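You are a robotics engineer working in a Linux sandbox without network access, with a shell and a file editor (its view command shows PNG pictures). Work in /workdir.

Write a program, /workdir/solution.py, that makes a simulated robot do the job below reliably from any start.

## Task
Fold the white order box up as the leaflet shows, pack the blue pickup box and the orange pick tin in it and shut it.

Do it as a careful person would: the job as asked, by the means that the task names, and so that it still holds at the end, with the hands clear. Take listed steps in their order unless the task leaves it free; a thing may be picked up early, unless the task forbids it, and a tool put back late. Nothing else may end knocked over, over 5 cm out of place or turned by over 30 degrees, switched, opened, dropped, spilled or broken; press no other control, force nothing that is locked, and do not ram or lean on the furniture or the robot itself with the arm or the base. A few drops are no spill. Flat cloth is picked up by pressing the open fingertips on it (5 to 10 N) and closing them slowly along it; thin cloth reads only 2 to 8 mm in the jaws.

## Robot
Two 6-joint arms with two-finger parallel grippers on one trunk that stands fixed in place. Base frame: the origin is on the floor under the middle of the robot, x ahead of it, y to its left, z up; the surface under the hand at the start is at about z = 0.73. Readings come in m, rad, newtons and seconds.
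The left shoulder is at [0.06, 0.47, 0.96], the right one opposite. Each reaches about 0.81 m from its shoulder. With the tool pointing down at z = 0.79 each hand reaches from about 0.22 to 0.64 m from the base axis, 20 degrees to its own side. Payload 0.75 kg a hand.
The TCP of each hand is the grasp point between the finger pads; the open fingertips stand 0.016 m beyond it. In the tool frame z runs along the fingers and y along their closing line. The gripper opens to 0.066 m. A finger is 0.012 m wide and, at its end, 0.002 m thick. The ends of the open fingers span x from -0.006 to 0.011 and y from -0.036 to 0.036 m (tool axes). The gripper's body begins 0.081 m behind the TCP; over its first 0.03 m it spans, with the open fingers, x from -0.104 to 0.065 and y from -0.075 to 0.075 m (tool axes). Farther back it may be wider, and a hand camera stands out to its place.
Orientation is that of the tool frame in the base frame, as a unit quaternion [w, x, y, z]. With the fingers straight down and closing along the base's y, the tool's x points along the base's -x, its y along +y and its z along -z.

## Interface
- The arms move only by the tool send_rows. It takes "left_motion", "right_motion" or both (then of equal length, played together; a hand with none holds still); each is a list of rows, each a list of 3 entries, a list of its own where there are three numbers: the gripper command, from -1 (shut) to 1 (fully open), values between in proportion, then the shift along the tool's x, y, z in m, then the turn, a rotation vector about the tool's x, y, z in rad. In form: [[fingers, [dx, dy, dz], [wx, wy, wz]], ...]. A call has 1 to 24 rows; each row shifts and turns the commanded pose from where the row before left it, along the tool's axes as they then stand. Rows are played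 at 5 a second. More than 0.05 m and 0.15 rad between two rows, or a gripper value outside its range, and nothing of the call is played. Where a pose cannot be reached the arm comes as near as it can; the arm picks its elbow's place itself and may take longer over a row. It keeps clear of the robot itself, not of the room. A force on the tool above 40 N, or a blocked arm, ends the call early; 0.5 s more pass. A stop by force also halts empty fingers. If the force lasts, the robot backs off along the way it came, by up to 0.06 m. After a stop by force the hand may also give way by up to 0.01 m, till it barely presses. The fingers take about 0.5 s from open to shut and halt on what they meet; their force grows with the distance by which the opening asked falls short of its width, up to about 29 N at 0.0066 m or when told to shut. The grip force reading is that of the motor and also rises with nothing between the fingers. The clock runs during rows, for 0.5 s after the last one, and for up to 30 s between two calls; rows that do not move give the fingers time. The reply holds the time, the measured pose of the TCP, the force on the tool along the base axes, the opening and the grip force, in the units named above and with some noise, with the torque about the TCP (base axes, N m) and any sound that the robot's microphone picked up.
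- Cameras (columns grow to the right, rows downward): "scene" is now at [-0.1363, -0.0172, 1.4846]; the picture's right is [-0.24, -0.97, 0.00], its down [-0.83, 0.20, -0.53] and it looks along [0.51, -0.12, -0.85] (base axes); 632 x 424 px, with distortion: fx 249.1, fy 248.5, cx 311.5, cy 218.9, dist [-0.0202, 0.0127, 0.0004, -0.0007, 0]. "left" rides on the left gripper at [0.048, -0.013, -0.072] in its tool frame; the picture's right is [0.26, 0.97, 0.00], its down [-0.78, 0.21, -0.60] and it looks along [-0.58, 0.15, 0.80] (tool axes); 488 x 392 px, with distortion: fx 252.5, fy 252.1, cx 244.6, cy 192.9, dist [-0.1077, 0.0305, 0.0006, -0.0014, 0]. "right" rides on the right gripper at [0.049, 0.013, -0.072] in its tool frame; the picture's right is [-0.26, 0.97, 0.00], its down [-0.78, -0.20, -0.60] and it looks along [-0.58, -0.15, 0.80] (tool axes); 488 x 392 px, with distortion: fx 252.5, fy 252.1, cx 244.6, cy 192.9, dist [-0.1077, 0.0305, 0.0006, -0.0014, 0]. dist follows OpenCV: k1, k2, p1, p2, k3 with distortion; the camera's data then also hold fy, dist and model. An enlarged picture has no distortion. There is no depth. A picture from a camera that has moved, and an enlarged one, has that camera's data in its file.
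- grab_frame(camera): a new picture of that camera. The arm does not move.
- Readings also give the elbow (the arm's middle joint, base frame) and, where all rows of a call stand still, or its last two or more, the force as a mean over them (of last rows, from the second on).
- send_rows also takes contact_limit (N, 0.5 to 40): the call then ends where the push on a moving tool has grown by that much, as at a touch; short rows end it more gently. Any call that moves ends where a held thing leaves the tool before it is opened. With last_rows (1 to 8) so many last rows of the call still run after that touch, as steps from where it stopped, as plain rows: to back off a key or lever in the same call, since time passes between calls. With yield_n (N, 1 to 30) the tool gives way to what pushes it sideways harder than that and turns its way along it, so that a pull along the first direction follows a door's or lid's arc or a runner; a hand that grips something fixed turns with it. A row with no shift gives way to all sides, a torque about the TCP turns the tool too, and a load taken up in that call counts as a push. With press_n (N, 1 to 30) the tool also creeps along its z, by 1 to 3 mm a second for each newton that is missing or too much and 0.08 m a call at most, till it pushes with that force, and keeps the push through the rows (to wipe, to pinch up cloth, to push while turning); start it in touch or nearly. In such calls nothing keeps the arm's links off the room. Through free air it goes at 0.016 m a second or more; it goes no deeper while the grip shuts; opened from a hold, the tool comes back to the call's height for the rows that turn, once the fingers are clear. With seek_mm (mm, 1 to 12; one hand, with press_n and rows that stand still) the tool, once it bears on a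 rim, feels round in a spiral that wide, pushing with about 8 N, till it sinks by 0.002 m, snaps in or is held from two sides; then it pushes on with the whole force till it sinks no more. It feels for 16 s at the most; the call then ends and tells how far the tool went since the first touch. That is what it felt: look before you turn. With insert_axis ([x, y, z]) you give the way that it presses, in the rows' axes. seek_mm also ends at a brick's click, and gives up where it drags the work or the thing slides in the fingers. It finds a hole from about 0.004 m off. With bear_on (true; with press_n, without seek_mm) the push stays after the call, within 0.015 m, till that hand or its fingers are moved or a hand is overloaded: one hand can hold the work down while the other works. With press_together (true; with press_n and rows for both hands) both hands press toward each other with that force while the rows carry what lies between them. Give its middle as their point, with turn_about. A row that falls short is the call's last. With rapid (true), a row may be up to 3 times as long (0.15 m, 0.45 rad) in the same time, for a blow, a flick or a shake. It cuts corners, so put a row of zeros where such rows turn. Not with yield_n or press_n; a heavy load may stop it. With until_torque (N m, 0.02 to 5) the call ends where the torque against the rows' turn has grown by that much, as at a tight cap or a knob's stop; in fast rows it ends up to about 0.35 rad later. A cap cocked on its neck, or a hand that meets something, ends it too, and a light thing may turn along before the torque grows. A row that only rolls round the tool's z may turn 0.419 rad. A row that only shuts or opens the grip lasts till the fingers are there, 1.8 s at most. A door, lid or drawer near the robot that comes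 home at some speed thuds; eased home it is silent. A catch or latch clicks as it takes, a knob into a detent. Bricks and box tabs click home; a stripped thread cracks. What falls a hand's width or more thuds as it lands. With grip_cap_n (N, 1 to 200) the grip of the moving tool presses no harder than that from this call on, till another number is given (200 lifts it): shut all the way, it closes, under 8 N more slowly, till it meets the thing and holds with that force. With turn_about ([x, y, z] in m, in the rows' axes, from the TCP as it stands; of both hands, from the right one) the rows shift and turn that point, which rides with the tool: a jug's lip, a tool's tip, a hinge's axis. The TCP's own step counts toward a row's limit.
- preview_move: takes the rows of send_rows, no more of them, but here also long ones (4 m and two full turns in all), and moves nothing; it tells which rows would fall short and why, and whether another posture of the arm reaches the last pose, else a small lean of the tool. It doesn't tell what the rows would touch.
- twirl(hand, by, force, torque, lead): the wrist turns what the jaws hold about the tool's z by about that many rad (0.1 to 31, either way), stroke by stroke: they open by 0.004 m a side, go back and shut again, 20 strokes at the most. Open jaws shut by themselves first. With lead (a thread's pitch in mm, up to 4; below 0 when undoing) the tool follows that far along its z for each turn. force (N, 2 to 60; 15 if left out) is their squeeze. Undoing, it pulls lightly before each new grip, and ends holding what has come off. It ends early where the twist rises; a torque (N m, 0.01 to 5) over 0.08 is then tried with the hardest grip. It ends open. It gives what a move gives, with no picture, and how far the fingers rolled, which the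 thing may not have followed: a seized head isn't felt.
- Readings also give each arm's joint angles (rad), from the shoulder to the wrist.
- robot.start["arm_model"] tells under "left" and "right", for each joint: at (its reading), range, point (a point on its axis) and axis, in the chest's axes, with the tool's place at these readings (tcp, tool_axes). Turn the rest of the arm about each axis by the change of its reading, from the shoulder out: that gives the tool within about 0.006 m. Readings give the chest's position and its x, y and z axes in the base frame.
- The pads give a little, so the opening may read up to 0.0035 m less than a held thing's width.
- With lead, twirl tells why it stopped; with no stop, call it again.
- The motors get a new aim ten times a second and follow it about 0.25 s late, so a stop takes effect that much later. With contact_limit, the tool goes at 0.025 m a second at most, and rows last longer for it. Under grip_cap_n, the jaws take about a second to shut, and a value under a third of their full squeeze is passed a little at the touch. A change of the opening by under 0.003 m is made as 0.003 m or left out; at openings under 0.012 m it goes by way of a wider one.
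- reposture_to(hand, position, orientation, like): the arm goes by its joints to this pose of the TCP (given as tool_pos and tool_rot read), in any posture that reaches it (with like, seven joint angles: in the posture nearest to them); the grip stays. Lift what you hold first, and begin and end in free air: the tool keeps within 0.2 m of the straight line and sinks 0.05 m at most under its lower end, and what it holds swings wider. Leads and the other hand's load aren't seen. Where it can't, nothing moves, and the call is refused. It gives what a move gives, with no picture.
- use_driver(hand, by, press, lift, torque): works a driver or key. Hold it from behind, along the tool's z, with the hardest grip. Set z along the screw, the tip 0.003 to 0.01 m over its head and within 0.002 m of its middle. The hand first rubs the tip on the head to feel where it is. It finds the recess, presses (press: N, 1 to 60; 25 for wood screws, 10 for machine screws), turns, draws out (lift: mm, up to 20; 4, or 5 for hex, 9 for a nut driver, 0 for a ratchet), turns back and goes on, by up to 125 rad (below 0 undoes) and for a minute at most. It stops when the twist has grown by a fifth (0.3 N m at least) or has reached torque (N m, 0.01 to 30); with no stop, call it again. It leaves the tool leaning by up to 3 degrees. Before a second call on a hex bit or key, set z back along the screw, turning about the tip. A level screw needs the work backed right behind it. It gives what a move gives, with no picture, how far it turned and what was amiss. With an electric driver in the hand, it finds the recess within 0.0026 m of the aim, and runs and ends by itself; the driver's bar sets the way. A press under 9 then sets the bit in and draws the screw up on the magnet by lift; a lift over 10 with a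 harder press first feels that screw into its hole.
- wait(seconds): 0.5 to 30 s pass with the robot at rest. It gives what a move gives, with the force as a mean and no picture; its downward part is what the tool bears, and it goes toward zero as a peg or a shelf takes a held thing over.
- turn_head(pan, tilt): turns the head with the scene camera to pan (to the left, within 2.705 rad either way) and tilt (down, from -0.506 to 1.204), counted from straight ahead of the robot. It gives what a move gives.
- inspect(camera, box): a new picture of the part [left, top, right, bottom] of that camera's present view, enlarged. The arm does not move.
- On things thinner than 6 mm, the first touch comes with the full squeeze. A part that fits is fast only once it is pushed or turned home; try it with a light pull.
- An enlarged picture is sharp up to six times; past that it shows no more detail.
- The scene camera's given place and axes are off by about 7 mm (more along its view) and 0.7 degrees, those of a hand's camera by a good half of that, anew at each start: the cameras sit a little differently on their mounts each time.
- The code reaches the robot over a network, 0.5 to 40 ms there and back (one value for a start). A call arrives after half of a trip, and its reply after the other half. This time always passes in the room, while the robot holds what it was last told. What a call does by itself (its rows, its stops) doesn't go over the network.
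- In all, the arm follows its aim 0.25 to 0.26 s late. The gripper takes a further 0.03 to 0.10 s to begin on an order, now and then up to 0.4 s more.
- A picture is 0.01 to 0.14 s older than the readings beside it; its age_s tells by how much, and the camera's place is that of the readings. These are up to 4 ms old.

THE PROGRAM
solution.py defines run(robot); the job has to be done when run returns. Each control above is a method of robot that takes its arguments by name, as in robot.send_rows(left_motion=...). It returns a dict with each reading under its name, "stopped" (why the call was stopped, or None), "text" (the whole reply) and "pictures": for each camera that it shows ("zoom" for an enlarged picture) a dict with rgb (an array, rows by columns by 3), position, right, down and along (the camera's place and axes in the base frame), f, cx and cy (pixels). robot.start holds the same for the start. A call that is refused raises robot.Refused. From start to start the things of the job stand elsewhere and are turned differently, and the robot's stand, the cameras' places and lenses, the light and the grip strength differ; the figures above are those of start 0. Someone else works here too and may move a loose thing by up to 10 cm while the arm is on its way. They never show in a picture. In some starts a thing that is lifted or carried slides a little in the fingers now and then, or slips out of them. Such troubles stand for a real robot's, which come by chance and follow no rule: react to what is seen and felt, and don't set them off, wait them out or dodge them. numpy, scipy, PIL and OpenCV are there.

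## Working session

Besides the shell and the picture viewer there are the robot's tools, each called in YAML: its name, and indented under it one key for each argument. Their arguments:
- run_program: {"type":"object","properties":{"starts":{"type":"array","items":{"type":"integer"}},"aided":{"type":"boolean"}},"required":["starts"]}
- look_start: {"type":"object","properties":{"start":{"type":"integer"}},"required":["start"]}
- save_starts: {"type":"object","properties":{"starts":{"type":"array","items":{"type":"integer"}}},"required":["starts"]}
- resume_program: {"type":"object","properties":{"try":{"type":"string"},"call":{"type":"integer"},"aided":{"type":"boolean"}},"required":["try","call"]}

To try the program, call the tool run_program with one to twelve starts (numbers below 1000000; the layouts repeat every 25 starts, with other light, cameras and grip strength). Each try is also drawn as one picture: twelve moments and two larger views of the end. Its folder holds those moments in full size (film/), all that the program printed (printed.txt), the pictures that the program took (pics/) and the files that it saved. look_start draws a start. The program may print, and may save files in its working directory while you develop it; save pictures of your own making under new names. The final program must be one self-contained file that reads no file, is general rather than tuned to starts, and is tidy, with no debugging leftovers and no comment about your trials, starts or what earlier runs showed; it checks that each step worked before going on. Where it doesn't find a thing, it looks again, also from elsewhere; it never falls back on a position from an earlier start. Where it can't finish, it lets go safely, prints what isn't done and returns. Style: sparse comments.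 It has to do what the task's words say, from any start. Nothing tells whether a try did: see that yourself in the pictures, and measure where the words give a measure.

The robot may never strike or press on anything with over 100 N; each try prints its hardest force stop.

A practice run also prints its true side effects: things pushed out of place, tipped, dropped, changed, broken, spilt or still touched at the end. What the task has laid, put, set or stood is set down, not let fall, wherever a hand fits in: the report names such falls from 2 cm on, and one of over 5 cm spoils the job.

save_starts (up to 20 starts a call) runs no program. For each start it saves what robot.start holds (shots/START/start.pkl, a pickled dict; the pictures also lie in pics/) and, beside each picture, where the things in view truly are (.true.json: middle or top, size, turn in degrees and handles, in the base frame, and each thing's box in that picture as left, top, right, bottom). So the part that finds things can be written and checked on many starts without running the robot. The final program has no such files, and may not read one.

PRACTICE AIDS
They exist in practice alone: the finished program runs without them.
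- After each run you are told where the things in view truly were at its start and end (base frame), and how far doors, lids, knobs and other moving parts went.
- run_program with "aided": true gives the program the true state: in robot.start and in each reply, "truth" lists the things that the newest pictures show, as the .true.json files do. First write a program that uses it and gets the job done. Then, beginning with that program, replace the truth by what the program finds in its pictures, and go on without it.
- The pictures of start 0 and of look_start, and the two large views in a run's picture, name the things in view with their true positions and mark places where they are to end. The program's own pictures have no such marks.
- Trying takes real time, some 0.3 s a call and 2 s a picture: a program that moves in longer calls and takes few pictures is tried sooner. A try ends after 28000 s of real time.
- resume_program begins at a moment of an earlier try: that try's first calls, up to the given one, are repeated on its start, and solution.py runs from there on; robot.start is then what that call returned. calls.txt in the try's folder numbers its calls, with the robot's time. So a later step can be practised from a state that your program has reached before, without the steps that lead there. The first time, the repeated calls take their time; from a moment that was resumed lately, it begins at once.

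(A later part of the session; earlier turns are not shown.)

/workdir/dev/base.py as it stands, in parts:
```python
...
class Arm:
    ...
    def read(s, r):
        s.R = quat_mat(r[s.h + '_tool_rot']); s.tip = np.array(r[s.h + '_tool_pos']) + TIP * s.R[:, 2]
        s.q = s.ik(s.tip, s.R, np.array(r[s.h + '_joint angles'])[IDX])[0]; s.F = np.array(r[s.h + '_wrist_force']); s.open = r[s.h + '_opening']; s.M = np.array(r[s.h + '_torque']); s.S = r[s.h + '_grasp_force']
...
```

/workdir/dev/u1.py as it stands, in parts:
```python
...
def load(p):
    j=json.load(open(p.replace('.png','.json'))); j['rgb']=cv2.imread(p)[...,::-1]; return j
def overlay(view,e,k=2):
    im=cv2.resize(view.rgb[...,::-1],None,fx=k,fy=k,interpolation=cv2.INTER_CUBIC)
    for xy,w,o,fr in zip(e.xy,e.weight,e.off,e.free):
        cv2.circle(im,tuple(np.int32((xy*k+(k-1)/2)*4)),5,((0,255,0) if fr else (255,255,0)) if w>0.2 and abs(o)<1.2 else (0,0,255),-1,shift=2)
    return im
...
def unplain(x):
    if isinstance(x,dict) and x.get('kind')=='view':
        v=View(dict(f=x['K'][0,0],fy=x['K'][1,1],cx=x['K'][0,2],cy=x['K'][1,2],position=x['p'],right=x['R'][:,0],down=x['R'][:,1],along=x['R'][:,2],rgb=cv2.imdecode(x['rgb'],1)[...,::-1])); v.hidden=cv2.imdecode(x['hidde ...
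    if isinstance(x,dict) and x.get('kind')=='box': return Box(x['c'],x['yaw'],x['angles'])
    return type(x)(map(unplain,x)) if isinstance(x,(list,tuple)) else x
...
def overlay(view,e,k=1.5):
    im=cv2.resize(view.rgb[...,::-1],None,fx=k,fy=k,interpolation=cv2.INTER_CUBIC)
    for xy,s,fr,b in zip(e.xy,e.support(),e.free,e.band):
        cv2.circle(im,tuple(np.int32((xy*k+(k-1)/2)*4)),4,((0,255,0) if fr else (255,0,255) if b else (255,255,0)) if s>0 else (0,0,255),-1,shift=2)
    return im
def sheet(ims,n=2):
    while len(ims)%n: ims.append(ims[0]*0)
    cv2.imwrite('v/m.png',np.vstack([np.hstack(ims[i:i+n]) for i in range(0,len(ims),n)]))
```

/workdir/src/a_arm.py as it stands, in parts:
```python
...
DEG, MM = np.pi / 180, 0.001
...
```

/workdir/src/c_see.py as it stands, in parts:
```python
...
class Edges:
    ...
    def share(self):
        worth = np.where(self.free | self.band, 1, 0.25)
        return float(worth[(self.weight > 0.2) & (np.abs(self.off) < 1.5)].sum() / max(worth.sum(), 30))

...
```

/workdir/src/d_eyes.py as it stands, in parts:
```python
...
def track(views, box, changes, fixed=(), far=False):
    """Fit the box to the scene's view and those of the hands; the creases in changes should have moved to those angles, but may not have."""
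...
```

run_program:
  starts: [6,16,17,18,21,24]
  aided: true

```text
start 6: the program ran to its end; ended at 908 s after 877 calls; force stops 1, the hardest at 42 N; side effects: none; picture: runs/084_start6/film.png
truly, at the start (base frame, m): white order box middle [0.338, 0.091, 0.731], turned -17.0 degrees; blue pickup box middle [0.361, -0.286, 0.749], turned -136.0 degrees; white order box inside top [0.339, 0.093, 0.733], turned -17.0 degrees; orange pick tin middle [0.304, -0.221, 0.747], turned -144.0 degrees; white order box right side middle [0.45, 0.057, 0.731], turned to 0.0 degrees (shut 90.0, open 0.0); white order box back wall middle [0.374, 0.208, 0.731], turned to -0.0 degrees (shut 90.0, open 0.0); white order box left side middle [0.227, 0.126, 0.731], turned to 0.0 degrees (shut 90.0, open 0.0); white order box front wall middle [0.302, -0.025, 0.731], turned to -0.0 degrees (shut 90.0, open 0.0); white order box wall top middle [0.294, -0.052, 0.731], turned to -0.0 degrees (shut 90.0, open 0.0); white order box right back ear middle [0.485, 0.173, 0.731], turned to 0.0 degrees (shut 90.0, open 0.0); white order box left back ear middle [0.263, 0.242, 0.731], turned to 0.0 degrees (shut 90.0, open 0.0); white order box right front ear middle [0.413, -0.06, 0.731], turned to -0.0 degrees (shut 90.0, open 0.0); white order box inner wall middle [0.286, -0.079, 0.731], turned to 0.0 degrees (shut 90.0, open 0.0); order board middle [0.334, -0.255, 0.734], turned -139.0 degrees; white order box lid middle [0.408, 0.319, 0.731], turned to 0.0 degrees (shut 90.0, open 0.0); white order box right lid wing middle [0.511, 0.291, 0.731], turned to 0.0 degrees (shut 90.0, open 0.0)
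truly, at the end (base frame, m): white order box middle [0.383, 0.027, 0.731], turned -5.0 degrees; order board middle [0.336, -0.258, 0.734], turned -139.0 degrees; white order box wall top middle [0.375, -0.067, 0.782], turned to 81.0 degrees (shut 90.0, open 0.0); white order box front wall middle [0.375, -0.07, 0.757], turned to 89.5 degrees (shut 90.0, open 0.0); white order box inner wall middle [0.375, -0.063, 0.758], turned to 98.2 degrees (shut 90.0, open 0.0); white order box lid flap middle [0.376, -0.058, 0.754], turned to 85.3 degrees (shut 90.0, open 0.0); white order box lid middle [0.384, 0.034, 0.778], turned to 94.4 degrees (shut 90.0, open 0.0); white order box left side middle [0.293, 0.035, 0.757], turned to 90.9 degrees (shut 90.0, open 0.0); white order box left lid wing middle [0.298, 0.039, 0.758], turned to 94.1 degrees (shut 90.0, open 0.0); white order box right lid wing middle [0.466, 0.024, 0.759], turned to 102.2 degrees (shut 90.0, open 0.0); white order box right side middle [0.474, 0.018, 0.757], turned to 89.9 degrees (shut 90.0, open 0.0); yellow band t-shirt middle [0.655, 0.614, 0.765], its own corners (two of the hem, then the upper outer ends) [[0.65, 0.533, 0.732], [0.632, 0.609, 0.731], [0.753, 0.63, 0.731], [0.582, 0.553, 0.733]], the middle of its top edge [0.708, 0.706, 0.732], 17% lying open; white order box back wall middle [0.392, 0.124, 0.757], turned to 87.6 degrees (shut 90.0, open 0.0)
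truly, parts that move: white order box right side turns from 90 (shut) to 0 (open) degrees: 0 at the start, 0 to 134.7 on the way, 89.9 at the end; white order box back wall turns from 90 (shut) to 0 (open) degrees: -0 at the start, -3 to 90.5 on the way, 87.6 at the end; white order box left side turns from 90 (shut) to 0 (open) degrees: 0 at the start, 0 to 134.1 on the way, 90.9 at the end; white order box front wall turns from 90 (shut) to 0 (open) degrees: -0 at the start, -0 to 90.5 on the way, 89.5 at the end; white order box wall top turns from 90 (shut) to 0 (open) degrees: -0 at the start, -0.1 to 98.4 on the way, 81 at the end; white order box right back ear turns from 90 (shut) to 0 (open) degrees: 0 at the start, -0.9 to 167.7 on the way, 89.5 at the end; white order box left back ear turns from 90 (shut) to 0 (open) degrees: 0 at the start, -0.1 to 170.1 on the way, 89.5 at the end; white order box right front ear turns from 90 (shut) to 0 (open) degrees: -0 at the start, -1 to 167.3 on the way, 89.6 at the end
22] 403 108 -1 ;
[233] 396 109 -2 ; half RBE64 RS82 -1 w60/0; round RBE168 w15/0;
[254] 398 111 -2 RBE86; half LBE69 LS82 -1 w60/0; round LBE166 w16/0;
[275] 398 110 -2 LBE87; half RFE52 RS78 3 w0/60; round RFE167 w0/16;
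[296] 399 109 -2 RFE90; half LFE57 LS88 5 w0/60; round LFE166 w0/15;
[317] 399 109 -2 LFE90 !LFE86+4; tipped LS92 FW39 w3/0;
[339] 399 103 -7 LS90 FW15; over FW90 WT63 IW14 w3/57; down FW90 WT97 IW57 LFE90 RFE90 w3/34; vice FW90 WT70 IW110 w3/9;   heard: click, click
 press 2 WT81 [86.0, 1.0, 44.0] w0/9;
[394] 401 100 -8 ; gripped ? L-2 LF1 w2/8; A BW90 L21 LF0 w2/9; B ? L107 LF-13 -1 12 w2/8;
[452] 334 17 -89 BW44 L53;[0.5, 0.5, 0.6] taken BW42 L57 LLW-0 w2/66; pinched RLW1 w2/2; rolled BW38 L58 LLW136 w2/2; pinched LLW169 w5/2;
[499] 336 25 -90 BW39 L57 LLW93;
[520] 331 11 -90 BW40 L56; taken BW40 L57 RLW0 w64/2; pinched LLW159 w7/2; rolled BW36 L59 RLW134 w7/2;starting over: a wing was not pinched flat (jaws at 0.0000)
  at 557 ['fold_wing:1218', 'wrap:1194']

[571] 315 6 -104 BW40 L58 RLW70;[0.6, 0.5, 0.7]
[592] 328 8 -90 BW40 L58; taken BW42 L56 RLW70 w66/2; pinched LLW162 w6/2; rolled BW38 L57 RLW136 w7/2; pinched RLW172 w6/5;
[639] 327 -6 -89 BW39 L56 RLW96;[0.5, 0.5, 0.6]
[660] 328 7 -90 BW39 L57;[0.5, 0.5, 0.6] pinched RLW172 w2/4; folded BW38 L52 LF25 w2/4; folded BW38 L52 LF116 w2/4; folded BW38 L51 LF54 w2/4;
[707] 366 23 -5 BW37 L50 LF56;[0.8, 0.7, 0.5]
[709] blue (array([0.34]), np.float64(1.0)) 3 1 -2 1 | 
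[712] 366 23 -5 BW36 L50;
[719] blue (array([0.16]), np.float64(1.0)) 3 1 -2 1 | 0 2 -3 0 | 
[739] blue (array([0.31]), np.float64(1.0)) -0 1 1 1 | 
[742] 367 25 -5 BW37 L49;
[744] oran (array([0.46]), np.float64(0.94)) 1 3 0 1 | 
[747] 367 25 -5 BW37 L50;[0.7, 0.7, 0.5]
[754] oran (array([0.35]), np.float64(1.0)) 1 3 0 1 | 4 3 -7 1 | 
[786] oran (array([0.57]), np.float64(1.0)) 4 1 -1 0 | 
[791] 367 25 -5 BW36 L50; lowered BW88 L48 LLW85 RLW103 LF57 w65/0;starting over: stopped in row 3 (right hand): the force on the tool passed its limit at 42 N (the readings are from after the stop); the commanded pose is now the measured one
  at 804 ['shut:1260', 'move:256']

[819] 373 -5 -4 BW48 L58 LF60 !LBE98-11;
[840] 375 32 -5 BW47 L59 !LBE98-11; lowered BW90 L66 LLW95 RLW103 LF60 w66/0; tuck 19 BW86 L76 LLW95 RLW103 LF99 w66/66; tuck 17 BW86 L77 LLW95 RLW103 LF110 w66/66; tuck 10 BW87 L84 LLW94 RLW102 LF110 w66/66; tuck 10 BW87 L85 LLW94 RLW102 LF91 w66/66; tuck 7 BW87 L89 LLW94 RLW102 LF90 w66/66;
[877] 379 26 -5 BW86 L97 LF82;

start 16: the program ran to its end; ended at 23 s after 18 calls; force stops 0; side effects: none; picture: runs/084_start16/film.png
truly, at the start (base frame, m): white order box middle [0.442, 0.045, 0.731], turned -3.0 degrees; blue pickup box middle [0.517, -0.267, 0.749], turned 10.0 degrees; white order box inside top [0.442, 0.046, 0.733], turned -3.0 degrees; orange pick tin middle [0.528, -0.353, 0.747], turned 2.0 degrees; white order box left side middle [0.325, 0.05, 0.731], turned to 0.0 degrees (shut 90.0, open 0.0); white order box left front ear middle [0.319, -0.072, 0.731], turned to -0.0 degrees (shut 90.0, open 0.0); white order box front wall middle [0.436, -0.077, 0.731], turned to -0.0 degrees (shut 90.0, open 0.0); white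 order box left back ear middle [0.331, 0.172, 0.731], turned to 0.0 degrees (shut 90.0, open 0.0); white order box wall top middle [0.434, -0.105, 0.731], turned to -0.0 degrees (shut 90.0, open 0.0); white order box back wall middle [0.448, 0.166, 0.731], turned to -0.0 degrees (shut 90.0, open 0.0); white order box inner wall middle [0.433, -0.133, 0.731], turned to 0.0 degrees (shut 90.0, open 0.0); white order box right side middle [0.558, 0.039, 0.731], turned to 0.0 degrees (shut 90.0, open 0.0); white order box right front ear middle [0.552, -0.083, 0.731], turned to -0.0 degrees (shut 90.0, open 0.0); white order box right back ear middle [0.564, 0.16, 0.731], turned to 0.0 degrees (shut 90.0, open 0.0); white order box left lid wing middle [0.347, 0.291, 0.731], turned to 0.0 degrees (shut 90.0, open 0.0); white order box lid middle [0.453, 0.283, 0.731], turned to 0.0 degrees (shut 90.0, open 0.0)
truly, at the end (base frame, m): white order box middle [0.442, 0.097, 0.732], turned 10.0 degrees; blue pickup box middle [0.517, -0.267, 0.749], turned 10.0 degrees; white order box inside top [0.442, 0.099, 0.733], turned 10.0 degrees; orange pick tin middle [0.528, -0.353, 0.747], turned 2.0 degrees; white order box lid flap middle [0.379, 0.442, 0.732], turned to 0.0 degrees (shut 90.0, open 0.0); white order box left lid wing middle [0.294, 0.316, 0.732], turned to 0.0 degrees (shut 90.0, open 0.0); white order box lid middle [0.399, 0.331, 0.731], turned to 0.0 degrees (shut 90.0, open 0.0); order board middle [0.522, -0.309, 0.734], turned 7.0 degrees; white order box left front ear middle [0.349, -0.044, 0.732], turned to 0.0 degrees (shut 90.0, open 0.0); white order box right lid wing middle [0.504, 0.354, 0.732], turned to 0.1 degrees (shut 90.0, open 0.0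); white order box inner wall middle [0.474, -0.078, 0.732], turned to 0.1 degrees (shut 90.0, open 0.0); white order box wall top middle [0.469, -0.051, 0.731], turned to 0.0 degrees (shut 90.0, open 0.0); white order box left back ear middle [0.306, 0.195, 0.732], turned to 0.0 degrees (shut 90.0, open 0.0); white order box back wall middle [0.42, 0.217, 0.732], turned to 0.0 degrees (shut 90.0, open 0.0); white order box front wall middle [0.464, -0.023, 0.732], turned to -0.0 degrees (shut 90.0, open 0.0); white order box right back ear middle [0.535, 0.237, 0.732], turned to 0.0 degrees (shut 90.0, open 0.0)
truly, parts that move: white order box left side turns from 90 (shut) to 0 (open) degrees: 0 at the start, 0 to 0 on the way, 0 at the end; white order box left front ear turns from 90 (shut) to 0 (open) degrees: -0 at the start, -0 to -0 on the way, 0 at the end; white order box front wall turns from 90 (shut) to 0 (open) degrees: -0 at the start, -0 to -0 on the way, -0 at the end; white order box left back ear turns from 90 (shut) to 0 (open) degrees: 0 at the start, 0 to 0 on the way, 0 at the end; white order box wall top turns from 90 (shut) to 0 (open) degrees: -0 at the start, -0 to -0 on the way, 0 at the end; white order box back wall turns from 90 (shut) to 0 (open) degrees: -0 at the start, -0 to -0 on the way, 0 at the end; white order box inner wall turns from 90 (shut) to 0 (open) degrees: 0 at the start, 0 to 0.1 on the way, 0.1 at the end; white order box right side turns from 90 (shut) to 0 (open) degrees: 0 at the start, 0 to 0 on the way, 0 at the end

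[5] found444 60 -3  ERR 2 14 -0.5; LOSTNot done: the order box was lost from sight
  at 15 ['work:1423', 'survey:1364', 'bring:1347', 'look:1544', 'look:745']

start 17: the program ran to its end; ended at 924 s after 875 calls; force stops 0; side effects: none; picture: runs/084_start17/film.png
truly, at the start (base frame, m): white order box middle [0.387, 0.028, 0.731], turned 10.0 degrees; blue pickup box middle [0.446, -0.284, 0.749], turned 40.0 degrees; white order box inside top [0.387, 0.03, 0.733], turned 10.0 degrees; orange pick tin middle [0.498, -0.353, 0.747], turned 32.0 degrees; order board middle [0.471, -0.317, 0.734], turned 37.0 degrees; white order box left side middle [0.272, 0.008, 0.731], turned to 0.0 degrees (shut 90.0, open 0.0); white order box back wall middle [0.367, 0.148, 0.731], turned to -0.0 degrees (shut 90.0, open 0.0); white order box front wall middle [0.408, -0.092, 0.731], turned to -0.0 degrees (shut 90.0, open 0.0); white order box left back ear middle [0.252, 0.128, 0.731], turned to 0.0 degrees (shut 90.0, open 0.0); white order box right side middle [0.502, 0.048, 0.731], turned to 0.0 degrees (shut 90.0, open 0.0); white order box left front ear middle [0.293, -0.112, 0.731], turned to -0.0 degrees (shut 90.0, open 0.0); white order box wall top middle [0.413, -0.12, 0.731], turned to -0.0 degrees (shut 90.0, open 0.0); white order box right back ear middle [0.481, 0.167, 0.731], turned to 0.0 degrees (shut 90.0, open 0.0); white order box inner wall middle [0.417, -0.147, 0.731], turned to 0.0 degrees (shut 90.0, open 0.0); white order box right front ear middle [0.523, -0.073, 0.731], turned to -0.0 degrees (shut 90.0, open 0.0); white order box lid middle [0.347, 0.263, 0.731], turned to 0.0 degrees (shut 90.0, open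 0.0)
truly, at the end (base frame, m): white order box middle [0.377, 0.024, 0.731], turned -6.0 degrees; order board middle [0.471, -0.317, 0.734], turned 37.0 degrees; white order box wall top middle [0.366, -0.069, 0.782], turned to 80.1 degrees (shut 90.0, open 0.0); white order box front wall middle [0.366, -0.072, 0.757], turned to 89.5 degrees (shut 90.0, open 0.0); white order box inner wall middle [0.367, -0.065, 0.758], turned to 99.0 degrees (shut 90.0, open 0.0); white order box lid flap middle [0.367, -0.061, 0.754], turned to 85.4 degrees (shut 90.0, open 0.0); white order box lid middle [0.378, 0.031, 0.778], turned to 94.4 degrees (shut 90.0, open 0.0); white order box left side middle [0.286, 0.034, 0.757], turned to 89.6 degrees (shut 90.0, open 0.0); white order box left lid wing middle [0.295, 0.038, 0.759], turned to 102.6 degrees (shut 90.0, open 0.0); white order box right lid wing middle [0.46, 0.019, 0.759], turned to 102.3 degrees (shut 90.0, open 0.0); white order box right side middle [0.468, 0.014, 0.757], turned to 89.6 degrees (shut 90.0, open 0.0); white order box back wall middle [0.388, 0.121, 0.757], turned to 87.7 degrees (shut 90.0, open 0.0); yellow band t-shirt middle [0.705, 0.514, 0.765], its own corners (two of the hem, then the upper outer ends) [[0.7, 0.433, 0.732], [0.682, 0.509, 0.731], [0.803, 0.53, 0.731], [0.632, 0.453, 0.733]], the middle of its top edge [0.758, 0.606, 0.732], 17% lying open
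truly, parts that move: white order box left side turns from 90 (shut) to 0 (open) degrees: 0 at the start, 0 to 138.5 on the way, 89.6 at the end; white order box back wall turns from 90 (shut) to 0 (open) degrees: -0 at the start, -3.5 to 90.5 on the way, 87.7 at the end; white order box front wall turns from 90 (shut) to 0 (open) degrees: -0 at the start, -0 to 90.5 on the way, 89.5 at the end; white order box left back ear turns from 90 (shut) to 0 (open) degrees: 0 at the start, -7.3 to 168.6 on the way, 89.8 at the end; white order box right side turns from 90 (shut) to 0 (open) degrees: 0 at the start, 0 to 135.4 on the way, 89.6 at the end; white order box left front ear turns from 90 (shut) to 0 (open) degrees: -0 at the start, -7.3 to 167.3 on the way, 89.6 at the end; white order box wall top turns from 90 (shut) to 0 (open) degrees: -0 at the start, -0.1 to 98.3 on the way, 80.1 at the end; white order box right back ear turns from 90 (shut) to 0 (open) degrees: 0 at the start, -1.7 to 167.1 on the way, 89.8 at the end
0 114 14 ; engaged 50 [48, 1] w0/53; pried RS34 w0/52;
[97] 433 116 13 RS8; engaged 48 [48, 0] w52/0; pried LS29 w52/0;
[121] 433 116 13 LS6; engaged 46 [46, 0] w37/0; swept RS135 w36/0;
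[155] 426 116 16 RS68;
[166] 433 118 13 ; engaged 48 [47, 1] w0/38; swept LS122 w0/37;
[198] 442 122 17 LS60;
[209] 439 118 14 ; swept LS138 w0/37;
[237] 441 117 14 LS73;
[248] 416 107 2 ;
[259] 404 108 -0 ;
[270] 399 108 -2 ; half RBE65 RS82 -3 w60/0; round RBE167 w15/0;
[291] 399 109 -2 RBE87; half LBE65 LS86 -1 w61/0; round LBE169 w16/0;
[312] 401 108 -3 LBE88; half RFE60 RS77 -2 w0/60; round RFE170 w0/16;
[333] 401 108 -3 RFE92; half LFE62 LS87 0 w0/60; round LFE167 w0/16;
[354] 401 108 -3 LFE89; tipped LS92 FW41 w3/0;
[376] 403 101 -7 LS91 FW15; over FW90 WT62 IW14 w3/57; down FW90 WT98 IW57 LFE90 RFE90 w4/34; vice FW90 WT70 IW109 w3/10;   heard: click, click
 press 2 WT81 [90.0, 0.0, 41.0] w0/9;
[433] 408 101 -7 ; gripped ? L-2 LF0 w2/9; A BW90 L20 LF-1 w2/10; B ? L96 LF-15 2 9 w2/9;
[489] 338 17 -87 BW42 L47; taken BW45 L53 LLW1 w2/66; pinched RLW1 w2/2; rolled BW43 L54 LLW138 w2/2; pinched LLW163 w7/2;
[536] 344 21 -89 BW41 L49 LLW89;
[557] 332 10 -90 BW41 L48; taken BW45 L53 RLW0 w64/2; pinched LLW151 w8/2; rolled BW40 L56 RLW135 w8/2;starting over: a wing was not pinched flat (jaws at 0.0000)
  at 594 ['fold_wing:1218', 'wrap:1194']

[608] 318 2 -103 BW43 L49 RLW71;[0.7, 0.5, 0.7]
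[629] 329 8 -89 BW41 L50; taken BW42 L55 RLW68 w66/2; pinched LLW172 w4/2; rolled BW39 L55 RLW136 w4/2; pinched RLW172 w4/5;
[676] 328 -1 -89 BW43 L48 RLW96;[0.7, 0.5, 0.6] pinched RLW172 w2/4; folded BW39 L51 LF24 w2/4; folded BW40 L49 LF116 w2/4; folded BW40 L49 LF54 w2/4;
[723] 369 16 -4 BW37 L47 LF58;
[744] 374 37 -5 BW37 L47;
[746] blue (array([0.29]), np.float64(1.0)) 1 3 -4 -0 | 
[749] 374 37 -5 BW37 L47;
[758] blue (array([0.22]), np.float64(1.0)) 1 3 -4 -0 | -2 2 -0 0 | 
[780] blue (array([0.4]), np.float64(1.0)) -0 1 2 -1 | 
[783] 375 38 -5 BW36 L47;
[794] oran (array([0.41]), np.float64(0.88)) 1 1 2 -1 | 
[799] 375 38 -5 BW36 L47;
[808] oran (array([0.18]), np.float64(1.0)) 1 1 2 -1 | -2 1 1 -0 | 
[833] oran (array([0.3]), np.float64(1.0)) -1 1 9 -1 | 
[838] 375 38 -5 BW37 L47; lowered BW90 L62 LLW103 RLW103 LF58 w65/0; tuck 19 BW86 L76 LLW103 RLW103 LF105 w66/66; tuck 17 BW86 L77 LLW103 RLW103 LF114 w66/66; tuck 10 BW87 L83 LLW103 RLW102 LF114 w66/66; tuck 10 BW87 L85 LLW103 RLW102 LF91 w64/66; tuck 7 BW87 L88 LLW103 RLW102 LF90 w64/66;
[875] 373 26 -6 BW86 L97 LF82 !LF85-4;

start 18: the program ran to its end; ended at 974 s after 934 calls; force stops 2, the hardest at 40 N; side effects: none; picture: runs/084_start18/film.png
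truly, at the start (base frame, m): white order box middle [0.374, 0.107, 0.731], turned -21.0 degrees; blue pickup box middle [0.51, -0.252, 0.749], turned -117.0 degrees; white order box inside top [0.375, 0.109, 0.733], turned -21.0 degrees; orange pick tin middle [0.435, -0.209, 0.747], turned -125.0 degrees; white order box left side middle [0.266, 0.149, 0.731], turned to 0.0 degrees (shut 90.0, open 0.0); white order box inner wall middle [0.31, -0.059, 0.731], turned to 0.0 degrees (shut 90.0, open 0.0); white order box back wall middle [0.418, 0.22, 0.731], turned to -0.0 degrees (shut 90.0, open 0.0); white order box left back ear middle [0.31, 0.262, 0.731], turned to 0.0 degrees (shut 90.0, open 0.0); white order box front wall middle [0.33, -0.007, 0.731], turned to -0.0 degrees (shut 90.0, open 0.0); white order box wall top middle [0.32, -0.033, 0.731], turned to -0.0 degrees (shut 90.0, open 0.0); white order box left front ear middle [0.221, 0.035, 0.731], turned to -0.0 degrees (shut 90.0, open 0.0); white order box right side middle [0.483, 0.065, 0.731], turned to 0.0 degrees (shut 90.0, open 0.0); white order box right front ear middle [0.438, -0.049, 0.731], turned to -0.0 degrees (shut 90.0, open 0.0); order board middle [0.474, -0.231, 0.734], turned -120.0 degrees; white order box right back ear middle [0.527, 0.178, 0.731], turned to 0.0 degrees (shut 90.0, open 0.0); white order box lid middle [0.461, 0.329, 0.731], turned to 0.0 degrees (shut 90.0, open 0.0)
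truly, at the end (base frame, m): white order box middle [0.361, -0.077, 0.731], turned -5.0 degrees; blue pickup box middle [0.328, -0.091, 0.743], turned -96.0 degrees; white order box inside top [0.361, -0.076, 0.733], turned -5.0 degrees; orange pick tin middle [0.392, -0.115, 0.741], turned -94.0 degrees; white order box wall top middle [0.353, -0.17, 0.781], turned to 94.7 degrees (shut 90.0, open 0.0); white order box front wall middle [0.352, -0.174, 0.757], turned to 89.5 degrees (shut 90.0, open 0.0); white order box inner wall middle [0.353, -0.167, 0.756], turned to 84.5 degrees (shut 90.0, open 0.0); order board middle [0.492, -0.278, 0.734], turned -102.0 degrees; white order box left side middle [0.27, -0.069, 0.757], turned to 91.5 degrees (shut 90.0, open 0.0); white order box right side middle [0.452, -0.085, 0.757], turned to 89.8 degrees (shut 90.0, open 0.0); white order box left back ear middle [0.306, 0.017, 0.756], turned to 99.3 degrees (shut 90.0, open 0.0); white order box lid flap middle [0.38, 0.139, 0.911], turned to 90.1 degrees (shut 90.0, open 0.0); white order box right back ear middle [0.432, 0.011, 0.757], turned to 88.6 degrees (shut 90.0, open 0.0); white order box back wall middle [0.371, 0.044, 0.737], turned to 11.7 degrees (shut 90.0, open 0.0); white order box left lid wing middle [0.29, 0.104, 0.834], turned to 92.4 degrees (shut 90.0, open 0.0); white order box lid middle [0.378, 0.112, 0.822], turned to 49.1 degrees (shut 90.0, open 0.0)
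truly, parts that move: white order box left side turns from 90 (shut) to 0 (open) degrees: 0 at the start, 0 to 142.3 on the way, 91.5 at the end; white order box inner wall turns from 90 (shut) to 0 (open) degrees: 0 at the start, 0 to 110.4 on the way, 84.5 at the end; white order box back wall turns from 90 (shut) to 0 (open) degrees: -0 at the start, -2.8 to 90.5 on the way, 11.7 at the end; white order box left back ear turns from 90 (shut) to 0 (open) degrees: 0 at the start, -16.3 to 170.6 on the way, 99.3 at the end; white order box front wall turns from 90 (shut) to 0 (open) degrees: -0 at the start, -0 to 90.5 on the way, 89.5 at the end; white order box wall top turns from 90 (shut) to 0 (open) degrees: -0 at the start, -0.1 to 98.3 on the way, 94.7 at the end; white order box left front ear turns from 90 (shut) to 0 (open) degrees: -0 at the start, -16.3 to 165 on the way, 89.6 at the end; white order box right side turns from 90 (shut) to 0 (open) degrees: 0 at the start, 0 to 135.4 on the way, 89.8 at the end
FW40 w4/0;
[425] 395 101 -8 LS91 FW15; over FW90 WT64 IW14 w3/57; down FW90 WT98 IW57 LFE90 RFE90 w4/33; vice FW90 WT70 IW110 w3/9;   heard: click, click
 press 2 WT80 [93.0, 4.0, 42.0] w0/9;
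[480] 398 100 -9 ; gripped ? L-2 LF2 w2/8; A BW90 L23 LF2 w2/9; B ? L110 LF-15 -7 7 w2/9;
[534] 345 15 -89 BW43 L56;
[555] 330 10 -90 BW43 L55; taken BW42 L56 LLW-1 w2/66; pinched RLW1 w2/2; rolled BW37 L57 LLW134 w2/3; pinched LLW163 w6/2;
[602] 328 14 -91 BW40 L56 LLW89; taken BW40 L58 RLW0 w64/2; pinched LLW153 w8/2; rolled BW34 L60 RLW134 w8/2;starting over: a wing was not pinched flat (jaws at 0.0000)
  at 639 ['fold_wing:1218', 'wrap:1194']

[653] 311 7 -104 BW39 L56 RLW69;
[674] 332 7 -90 BW39 L56;[0.8, 0.5, 0.7] taken BW39 L58 RLW68 w66/2; pinched LLW156 w7/2; rolled BW34 L60 RLW135 w7/2; pinched RLW172 w6/5;
[721] 329 -11 -90 BW39 L57 RLW96;[0.6, 0.5, 0.6]
[742] 330 8 -90 BW39 L56;[0.7, 0.5, 0.6] pinched RLW172 w2/4; folded BW42 L48 LF25 w2/4; folded BW41 L49 LF116 w2/4; folded BW40 L50 LF54 w2/4;
[789] 362 21 -5 BW37 L50 LF56;[0.8, 0.7, 0.5]
[791] blue (array([0.32]), np.float64(1.0)) 1 1 -3 -0 | 
[794] 362 21 -5 BW37 L50;[0.8, 0.7, 0.5]
[801] blue (array([0.3]), np.float64(1.0)) 1 1 -3 -0 | 1 2 -2 -0 | 
[821] blue (array([0.31]), np.float64(0.88)) -0 1 1 0 | 
[824] 363 22 -5 BW37 L50;[0.8, 0.7, 0.5]
[826] oran (array([0.32]), np.float64(1.0)) -0 3 2 1 | 
[829] 363 22 -5 BW36 L50;[0.8, 0.7, 0.5]
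[836] oran (array([0.26]), np.float64(1.0)) -0 3 2 1 | 9 9 -11 1 | 
[858] oran (array([0.34]), np.float64(0.94)) -0 1 9 -4 | 
[861] 362 22 -5 BW37 L50; lowered BW86 L49 LLW85 RLW103 LF56 w64/0;starting over: stopped in row 3 (right hand): the force on the tool passed its limit at 40 N (the readings are from after the stop); the commanded pose is now the measured one
  at 874 ['shut:1260', 'move:256']

[889] 369 20 -4 BW91 L13 LF81 ERR 3 34 -0.2 !L58-45 !LF60+21 !LBE99-10;[0.5, 0.5, 0.4] lowered BW68 L58 LLW92 RLW103 LF60 w65/0; tuck 19 BW0 L98 LLW92 RLW103 LF152 w64/66; tuck 17 BW0 L93 LLW92 RLW103 LF158 w64/66; tuck 10 BW-0 L96 LLW92 RLW103 LF163 w64/66; tuck 10 BW-0 L106 LLW96 RLW103 LF151 w65/66; tuck 7 BW-0 L100 LLW93 RLW103 LF146 w65/66;starting over: stopped in row 5 (right hand): the force on the tool passed its limit at 40 N (the readings are from after the stop); the commanded pose is now the measured one
  at 919 ['shut:1263', 'go:266', 'move:256']

[934] 358 -77 -6 BW90 L88 LF84 !WT95-14 !IW84+14 !BW12+78 !L49+39 !LF90-6 !LBE99-10 !LLW92-10;[0.7, 0.3, 0.5]

start 21: the program ran to its end; ended at 876 s after 828 calls; force stops 0; side effects: none; picture: runs/084_start21/film.png
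truly, at the start (base frame, m): white order box middle [0.407, 0.057, 0.731], turned 9.0 degrees; blue pickup box middle [0.437, -0.261, 0.749], turned 71.0 degrees; white order box inside top [0.407, 0.058, 0.733], turned 9.0 degrees; orange pick tin middle [0.517, -0.294, 0.747], turned 63.0 degrees; order board middle [0.476, -0.277, 0.734], turned 68.0 degrees; white order box left side middle [0.292, 0.038, 0.731], turned to 0.0 degrees (shut 90.0, open 0.0); white order box inner wall middle [0.436, -0.119, 0.731], turned to -0.0 degrees (shut 90.0, open 0.0); white order box left front ear middle [0.312, -0.083, 0.731], turned to -0.0 degrees (shut 90.0, open 0.0); white order box front wall middle [0.427, -0.064, 0.731], turned to -0.0 degrees (shut 90.0, open 0.0); white order box wall top middle [0.431, -0.092, 0.731], turned to -0.0 degrees (shut 90.0, open 0.0); white order box left back ear middle [0.273, 0.158, 0.731], turned to 0.0 degrees (shut 90.0, open 0.0); white order box back wall middle [0.388, 0.177, 0.731], turned to -0.0 degrees (shut 90.0, open 0.0); white order box right side middle [0.522, 0.075, 0.731], turned to 0.0 degrees (shut 90.0, open 0.0); white order box right front ear middle [0.542, -0.046, 0.731], turned to -0.0 degrees (shut 90.0, open 0.0); white order box right back ear middle [0.503, 0.195, 0.731], turned to 0.0 degrees (shut 90.0, open 0.0); white order box lid middle [0.369, 0.292, 0.731], turned to -0.0 degrees (shut 90.0, open 0.0)
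truly, at the end (base frame, m): white order box middle [0.386, 0.049, 0.731], turned -5.0 degrees; blue pickup box middle [0.357, 0.034, 0.743], turned 85.0 degrees; white order box inside top [0.386, 0.051, 0.733], turned -5.0 degrees; orange pick tin middle [0.535, -0.285, 0.759], turned -31.0 degrees; order board middle [0.479, -0.261, 0.734], turned 70.0 degrees; white order box left lid wing middle [0.314, 0.171, 0.86], turned to 103.4 degrees (shut 90.0, open 0.0); white order box lid middle [0.398, 0.182, 0.857], turned to 47.8 degrees (shut 90.0, open 0.0); white order box lid flap middle [0.396, 0.166, 0.961], turned to 51.5 degrees (shut 90.0, open 0.0); white order box right lid wing middle [0.478, 0.156, 0.86], turned to 103.2 degrees (shut 90.0, open 0.0); white order box left back ear middle [0.331, 0.15, 0.757], turned to 86.3 degrees (shut 90.0, open 0.0); white order box back wall middle [0.396, 0.164, 0.748], turned to 42.2 degrees (shut 90.0, open 0.0); white order box wall top middle [0.377, -0.044, 0.782], turned to 79.4 degrees (shut 90.0, open 0.0); white order box front wall middle [0.377, -0.047, 0.757], turned to 89.5 degrees (shut 90.0, open 0.0); white order box right back ear middle [0.458, 0.138, 0.757], turned to 87.1 degrees (shut 90.0, open 0.0); white order box inner wall middle [0.378, -0.04, 0.758], turned to 99.7 degrees (shut 90.0, open 0.0); white order box left front ear middle [0.315, -0.038, 0.757], turned to 89.6 degrees (shut 90.0, open 0.0)
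truly, parts that move: white order box left side turns from 90 (shut) to 0 (open) degrees: 0 at the start, 0 to 140.5 on the way, 88.9 at the end; white order box inner wall turns from 90 (shut) to 0 (open) degrees: -0 at the start, -0 to 111 on the way, 99.7 at the end; white order box left front ear turns from 90 (shut) to 0 (open) degrees: -0 at the start, -12.1 to 166.7 on the way, 89.6 at the end; white order box front wall turns from 90 (shut) to 0 (open) degrees: -0 at the start, -0 to 90.5 on the way, 89.5 at the end; white order box wall top turns from 90 (shut) to 0 (open) degrees: -0 at the start, -0.1 to 98.1 on the way, 79.4 at the end; white order box left back ear turns from 90 (shut) to 0 (open) degrees: 0 at the start, -12.1 to 165.7 on the way, 86.3 at the end; white order box back wall turns from 90 (shut) to 0 (open) degrees: -0 at the start, -2.8 to 90.5 on the way, 42.2 at the end; white order box right side turns from 90 (shut) to 0 (open) degrees: 0 at the start, 0 to 133.7 on the way, 88.9 at the end
2 111 12 RS8; engaged 48 [48, 0] w51/0; pried LS23 w51/0;
[119] 433 110 11 LS3; engaged 46 [44, 0] w52/0; pried LS28 w51/0;
[143] 433 110 11 LS5; engaged 46 [46, 0] w38/0; swept RS134 w37/0;
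[177] 428 110 14 RS69; engaged 48 [48, 0] w0/38; swept LS120 w0/37;
[209] 439 113 18 LS53;
[220] 437 116 13 ; swept LS140 w0/35;
[248] 439 117 14 LS74;
[259] 407 109 1 ;
[270] 398 110 -2 ; half RBE62 RS81 -3 w60/0; round RBE168 w15/0;
[291] 397 108 -2 RBE87; half LBE63 LS86 2 w60/0; round LBE166 w16/0;
[312] 398 110 -2 LBE87; half RFE56 RS77 1 w0/60; round RFE168 w0/16;
[333] 398 110 -2 RFE90; half LFE61 LS88 1 w0/60; round LFE167 w0/16;
[354] 398 110 -2 LFE89; tipped LS92 FW40 w3/0;
[378] 399 103 -7 LS91 FW14; over FW90 WT66 IW14 w3/57; down FW90 WT97 IW56 LFE90 RFE90 w4/34; vice FW90 WT69 IW111 w3/8;   heard: click, click
 press 2 WT80 [93.0, 2.0, 44.0] w0/9;
[433] 404 101 -6 ; gripped ? L-2 LF1 w2/8; A BW90 L21 LF0 w2/9; B ? L95 LF-14 2 9 w2/8;
[489] 339 15 -89 BW41 L47;[0.8, 0.7, 0.5] taken BW45 L54 LLW1 w2/66; pinched RLW1 w2/2; rolled BW45 L53 LLW137 w2/2; pinched LLW172 w2/2;
[536] 340 14 -90 BW42 L48 LLW96;[0.7, 0.7, 0.5] taken BW43 L55 RLW0 w64/2; pinched LLW172 w4/2; rolled BW41 L56 RLW136 w4/2; pinched RLW172 w4/5;
[583] 345 4 -90 BW41 L51 RLW96;[0.7, 0.6, 0.5]
[604] 331 10 -90 BW41 L50;[0.7, 0.6, 0.5] pinched RLW172 w2/3; folded BW38 L51 LF26 w2/3; folded BW40 L49 LF116 w2/4; folded BW40 L50 LF55 w2/3;
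[651] 381 49 -5 BW41 L50 LF51;[0.8, 0.9, 0.5]
[653] blue (array([0.28]), np.float64(1.0)) 2 1 -3 0 | 
[656] 381 49 -5 BW41 L50;[0.8, 0.9, 0.5]
[663] blue (array([0.3]), np.float64(1.0)) 2 1 -3 0 | -0 2 -0 -0 | 
[683] blue (array([0.26]), np.float64(1.0)) 2 1 -2 -1 | 
[686] 382 50 -6 BW41 L50;
[697] oran (array([0.7]), np.float64(1.0)) 1 1 1 0 | 
[702] 382 50 -6 BW40 L50;
[709] oran (array([0.25]), np.float64(0.75)) 1 1 1 0 | 20 4 -11 -87 | starting over: the orange pick tin was not gripped
  at 725 ['pack:1306']

[737] oran (array([0.4]), np.float64(0.85)) -17 -24 -10 89 | 
[740] 382 50 -6 BW40 L50;
[747] oran (array([0.2]), np.float64(0.94)) -17 -24 -10 89 | 10 11 -9 -5 | starting over: the orange pick tin was not gripped
  at 759 ['pack:1306']

[774] oran (array([0.75]), np.float64(0.79)) -2 -2 -17 39 | 
[779] 382 50 -6 BW40 L50;starting over: the orange pick tin is not where it was seen
  at 790 ['pack:1300']
 NOT FOUND (array([0.28]), np.float64(0.61))Not done: the orange pick tin was not found
  at 820 ['work:1423', 'fill:1407', 'find:1566', 'find:773']

start 24: the program ran to its end; ended at 25 s after 21 calls; force stops 0; side effects: none; picture: runs/084_start24/film.png
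truly, at the start (base frame, m): white order box middle [0.432, 0.08, 0.731], turned 7.0 degrees; blue pickup box middle [0.514, -0.272, 0.749], turned 134.0 degrees; white order box inside top [0.432, 0.081, 0.733], turned 7.0 degrees; orange pick tin middle [0.58, -0.215, 0.747], turned 126.0 degrees; order board middle [0.546, -0.244, 0.734], turned 131.0 degrees; white order box left back ear middle [0.303, 0.187, 0.731], turned to 0.0 degrees (shut 90.0, open 0.0); white order box left side middle [0.316, 0.067, 0.731], turned to 0.0 degrees (shut 90.0, open 0.0); white order box back wall middle [0.419, 0.201, 0.731], turned to -0.0 degrees (shut 90.0, open 0.0); white order box inner wall middle [0.453, -0.097, 0.731], turned to 0.0 degrees (shut 90.0, open 0.0); white order box wall top middle [0.449, -0.069, 0.731], turned to -0.0 degrees (shut 90.0, open 0.0); white order box left lid wing middle [0.299, 0.308, 0.731], turned to 0.0 degrees (shut 90.0, open 0.0); white order box left front ear middle [0.33, -0.055, 0.731], turned to -0.0 degrees (shut 90.0, open 0.0); white order box front wall middle [0.446, -0.041, 0.731], turned to -0.0 degrees (shut 90.0, open 0.0); white order box lid middle [0.405, 0.317, 0.731], turned to 0.0 degrees (shut 90.0, open 0.0); white order box right back ear middle [0.534, 0.213, 0.731], turned to 0.0 degrees (shut 90.0, open 0.0); white order box right side middle [0.548, 0.093, 0.731], turned to 0.0 degrees (shut 90.0, open 0.0)
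truly, at the end (base frame, m): white order box middle [0.434, 0.112, 0.732], turned 12.0 degrees; blue pickup box middle [0.514, -0.272, 0.749], turned 134.0 degrees; white order box inside top [0.433, 0.113, 0.733], turned 12.0 degrees; orange pick tin middle [0.58, -0.215, 0.747], turned 126.0 degrees; white order box lid flap middle [0.363, 0.455, 0.732], turned to 0.0 degrees (shut 90.0, open 0.0); white order box left lid wing middle [0.281, 0.327, 0.732], turned to 0.0 degrees (shut 90.0, open 0.0); white order box lid middle [0.386, 0.345, 0.731], turned to 0.0 degrees (shut 90.0, open 0.0); white order box right lid wing middle [0.489, 0.37, 0.732], turned to 0.0 degrees (shut 90.0, open 0.0); order board middle [0.546, -0.244, 0.734], turned 131.0 degrees; white order box left front ear middle [0.344, -0.032, 0.732], turned to 0.0 degrees (shut 90.0, open 0.0); white order box back wall middle [0.409, 0.231, 0.732], turned to -0.0 degrees (shut 90.0, open 0.0); white order box left back ear middle [0.295, 0.207, 0.732], turned to 0.0 degrees (shut 90.0, open 0.0); white order box inner wall middle [0.47, -0.063, 0.731], turned to 0.1 degrees (shut 90.0, open 0.0); white order box wall top middle [0.464, -0.035, 0.732], turned to -0.1 degrees (shut 90.0, open 0.0); white order box right back ear middle [0.523, 0.254, 0.732], turned to 0.0 degrees (shut 90.0, open 0.0); white order box front wall middle [0.458, -0.008, 0.732], turned to 0.0 degrees (shut 90.0, open 0.0)
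truly, parts that move: white order box left back ear turns from 90 (shut) to 0 (open) degrees: 0 at the start, 0 to 0 on the way, 0 at the end; white order box left side turns from 90 (shut) to 0 (open) degrees: 0 at the start, 0 to 0 on the way, 0 at the end; white order box back wall turns from 90 (shut) to 0 (open) degrees: -0 at the start, -0 to -0 on the way, -0 at the end; white order box inner wall turns from 90 (shut) to 0 (open) degrees: 0 at the start, 0 to 0.1 on the way, 0.1 at the end; white order box wall top turns from 90 (shut) to 0 (open) degrees: -0 at the start, -0.1 to -0 on the way, -0.1 at the end; white order box left lid wing turns from 90 (shut) to 0 (open) degrees: 0 at the start, 0 to 0 on the way, 0 at the end; white order box left front ear turns from 90 (shut) to 0 (open) degrees: -0 at the start, -0 to -0 on the way, 0 at the end; white order box front wall turns from 90 (shut) to 0 (open) degrees: -0 at the start, -0 to -0 on the way, 0 at the end

[8] found436 83 7  ERR 5 2 0.1; LOSTNot done: the order box was lost from sight
  at 18 ['work:1423', 'survey:1364', 'bring:1347', 'look:1544', 'look:745']
```

```bash
cd /workdir; ls runs/084_start16/pics runs/084_start24/pics; tail -n 1 runs/084_start*/calls.txt
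```

```text
runs/084_start16/pics:
000_left.json
000_left.png
000_right.json
000_right.png
000_scene.json
000_scene.png
006_zoom.json
006_zoom.png
017_zoom.json
017_zoom.png
018_zoom.json
018_zoom.png
019_left.json
019_left.png
020_right.json
020_right.png
022_zoom.json
022_zoom.png

runs/084_start24/pics:
000_left.json
000_left.png
000_right.json
000_right.png
000_scene.json
000_scene.png
006_zoom.json
006_zoom.png
008_scene.json
008_scene.png
009_zoom.json
009_zoom.png
020_zoom.json
020_zoom.png
021_zoom.json
021_zoom.png
022_left.json
022_left.png
023_right.json
023_right.png
024_zoom.json
024_zoom.png
==> runs/084_start16/calls.txt <==
18 23.0 s inspect

==> runs/084_start17/calls.txt <==
875 924.0 s inspect

==> runs/084_start18/calls.txt <==
934 973.6 s inspect

==> runs/084_start21/calls.txt <==
828 876.0 s reposture_to

==> runs/084_start24/calls.txt <==
21 24.7 s inspect

==> runs/084_start6/calls.txt <==
877 908.0 s inspect
```

View /workdir/runs/084_start17/film.png

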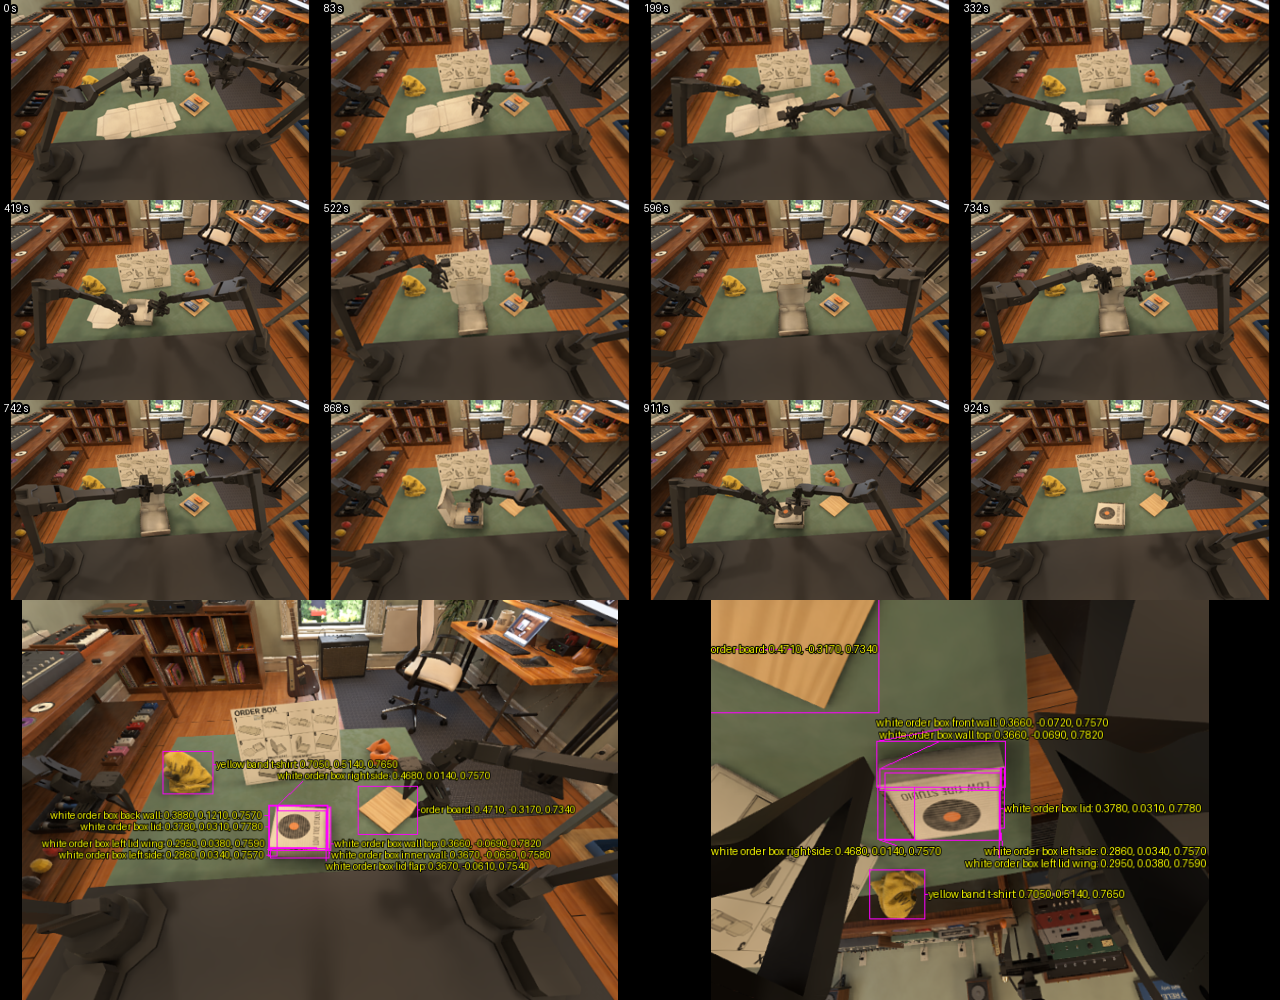

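```bash
cd /workdir && cat > v/a.py <<'E'
exec(open('dev/u1.py').read())
ims=[]
for d in ('084_start16','084_start24'):
    L=pickle.load(open(f'runs/{d}/log.pkl','rb'))
    for e in L:
        if e[0]!='look': continue
        _,(views,was,names,fixed,call),truth,fresh,T=unplain(e)
        b,E=track(views,was,names,fixed,True)
        print(d,b.c,b.yaw/DEG,truth.c,truth.yaw/DEG,E[0].share(), views[0].K[0,0])
        ims.append(overlay(views[0],E[0],1.3))
    v=cv2.imread(f'runs/{d}/pics/'+('017' if d[-2:]=='16' else '020')+'_zoom.png'); ims.append(cv2.resize(v,ims[-1].shape[1::-1]))
sheet(ims,2)
E
python v/a.py
```

```text
084_start16 [0.44 0.11 0.73] 9.913949277476632 [0.44 0.1  0.73] 10.144164335929064 0.44924406047516197 465.9
084_start24 [0.43 0.14 0.73] 11.753885711419413 [0.43 0.11 0.73] 11.660795143653923 0.375 516.0
```

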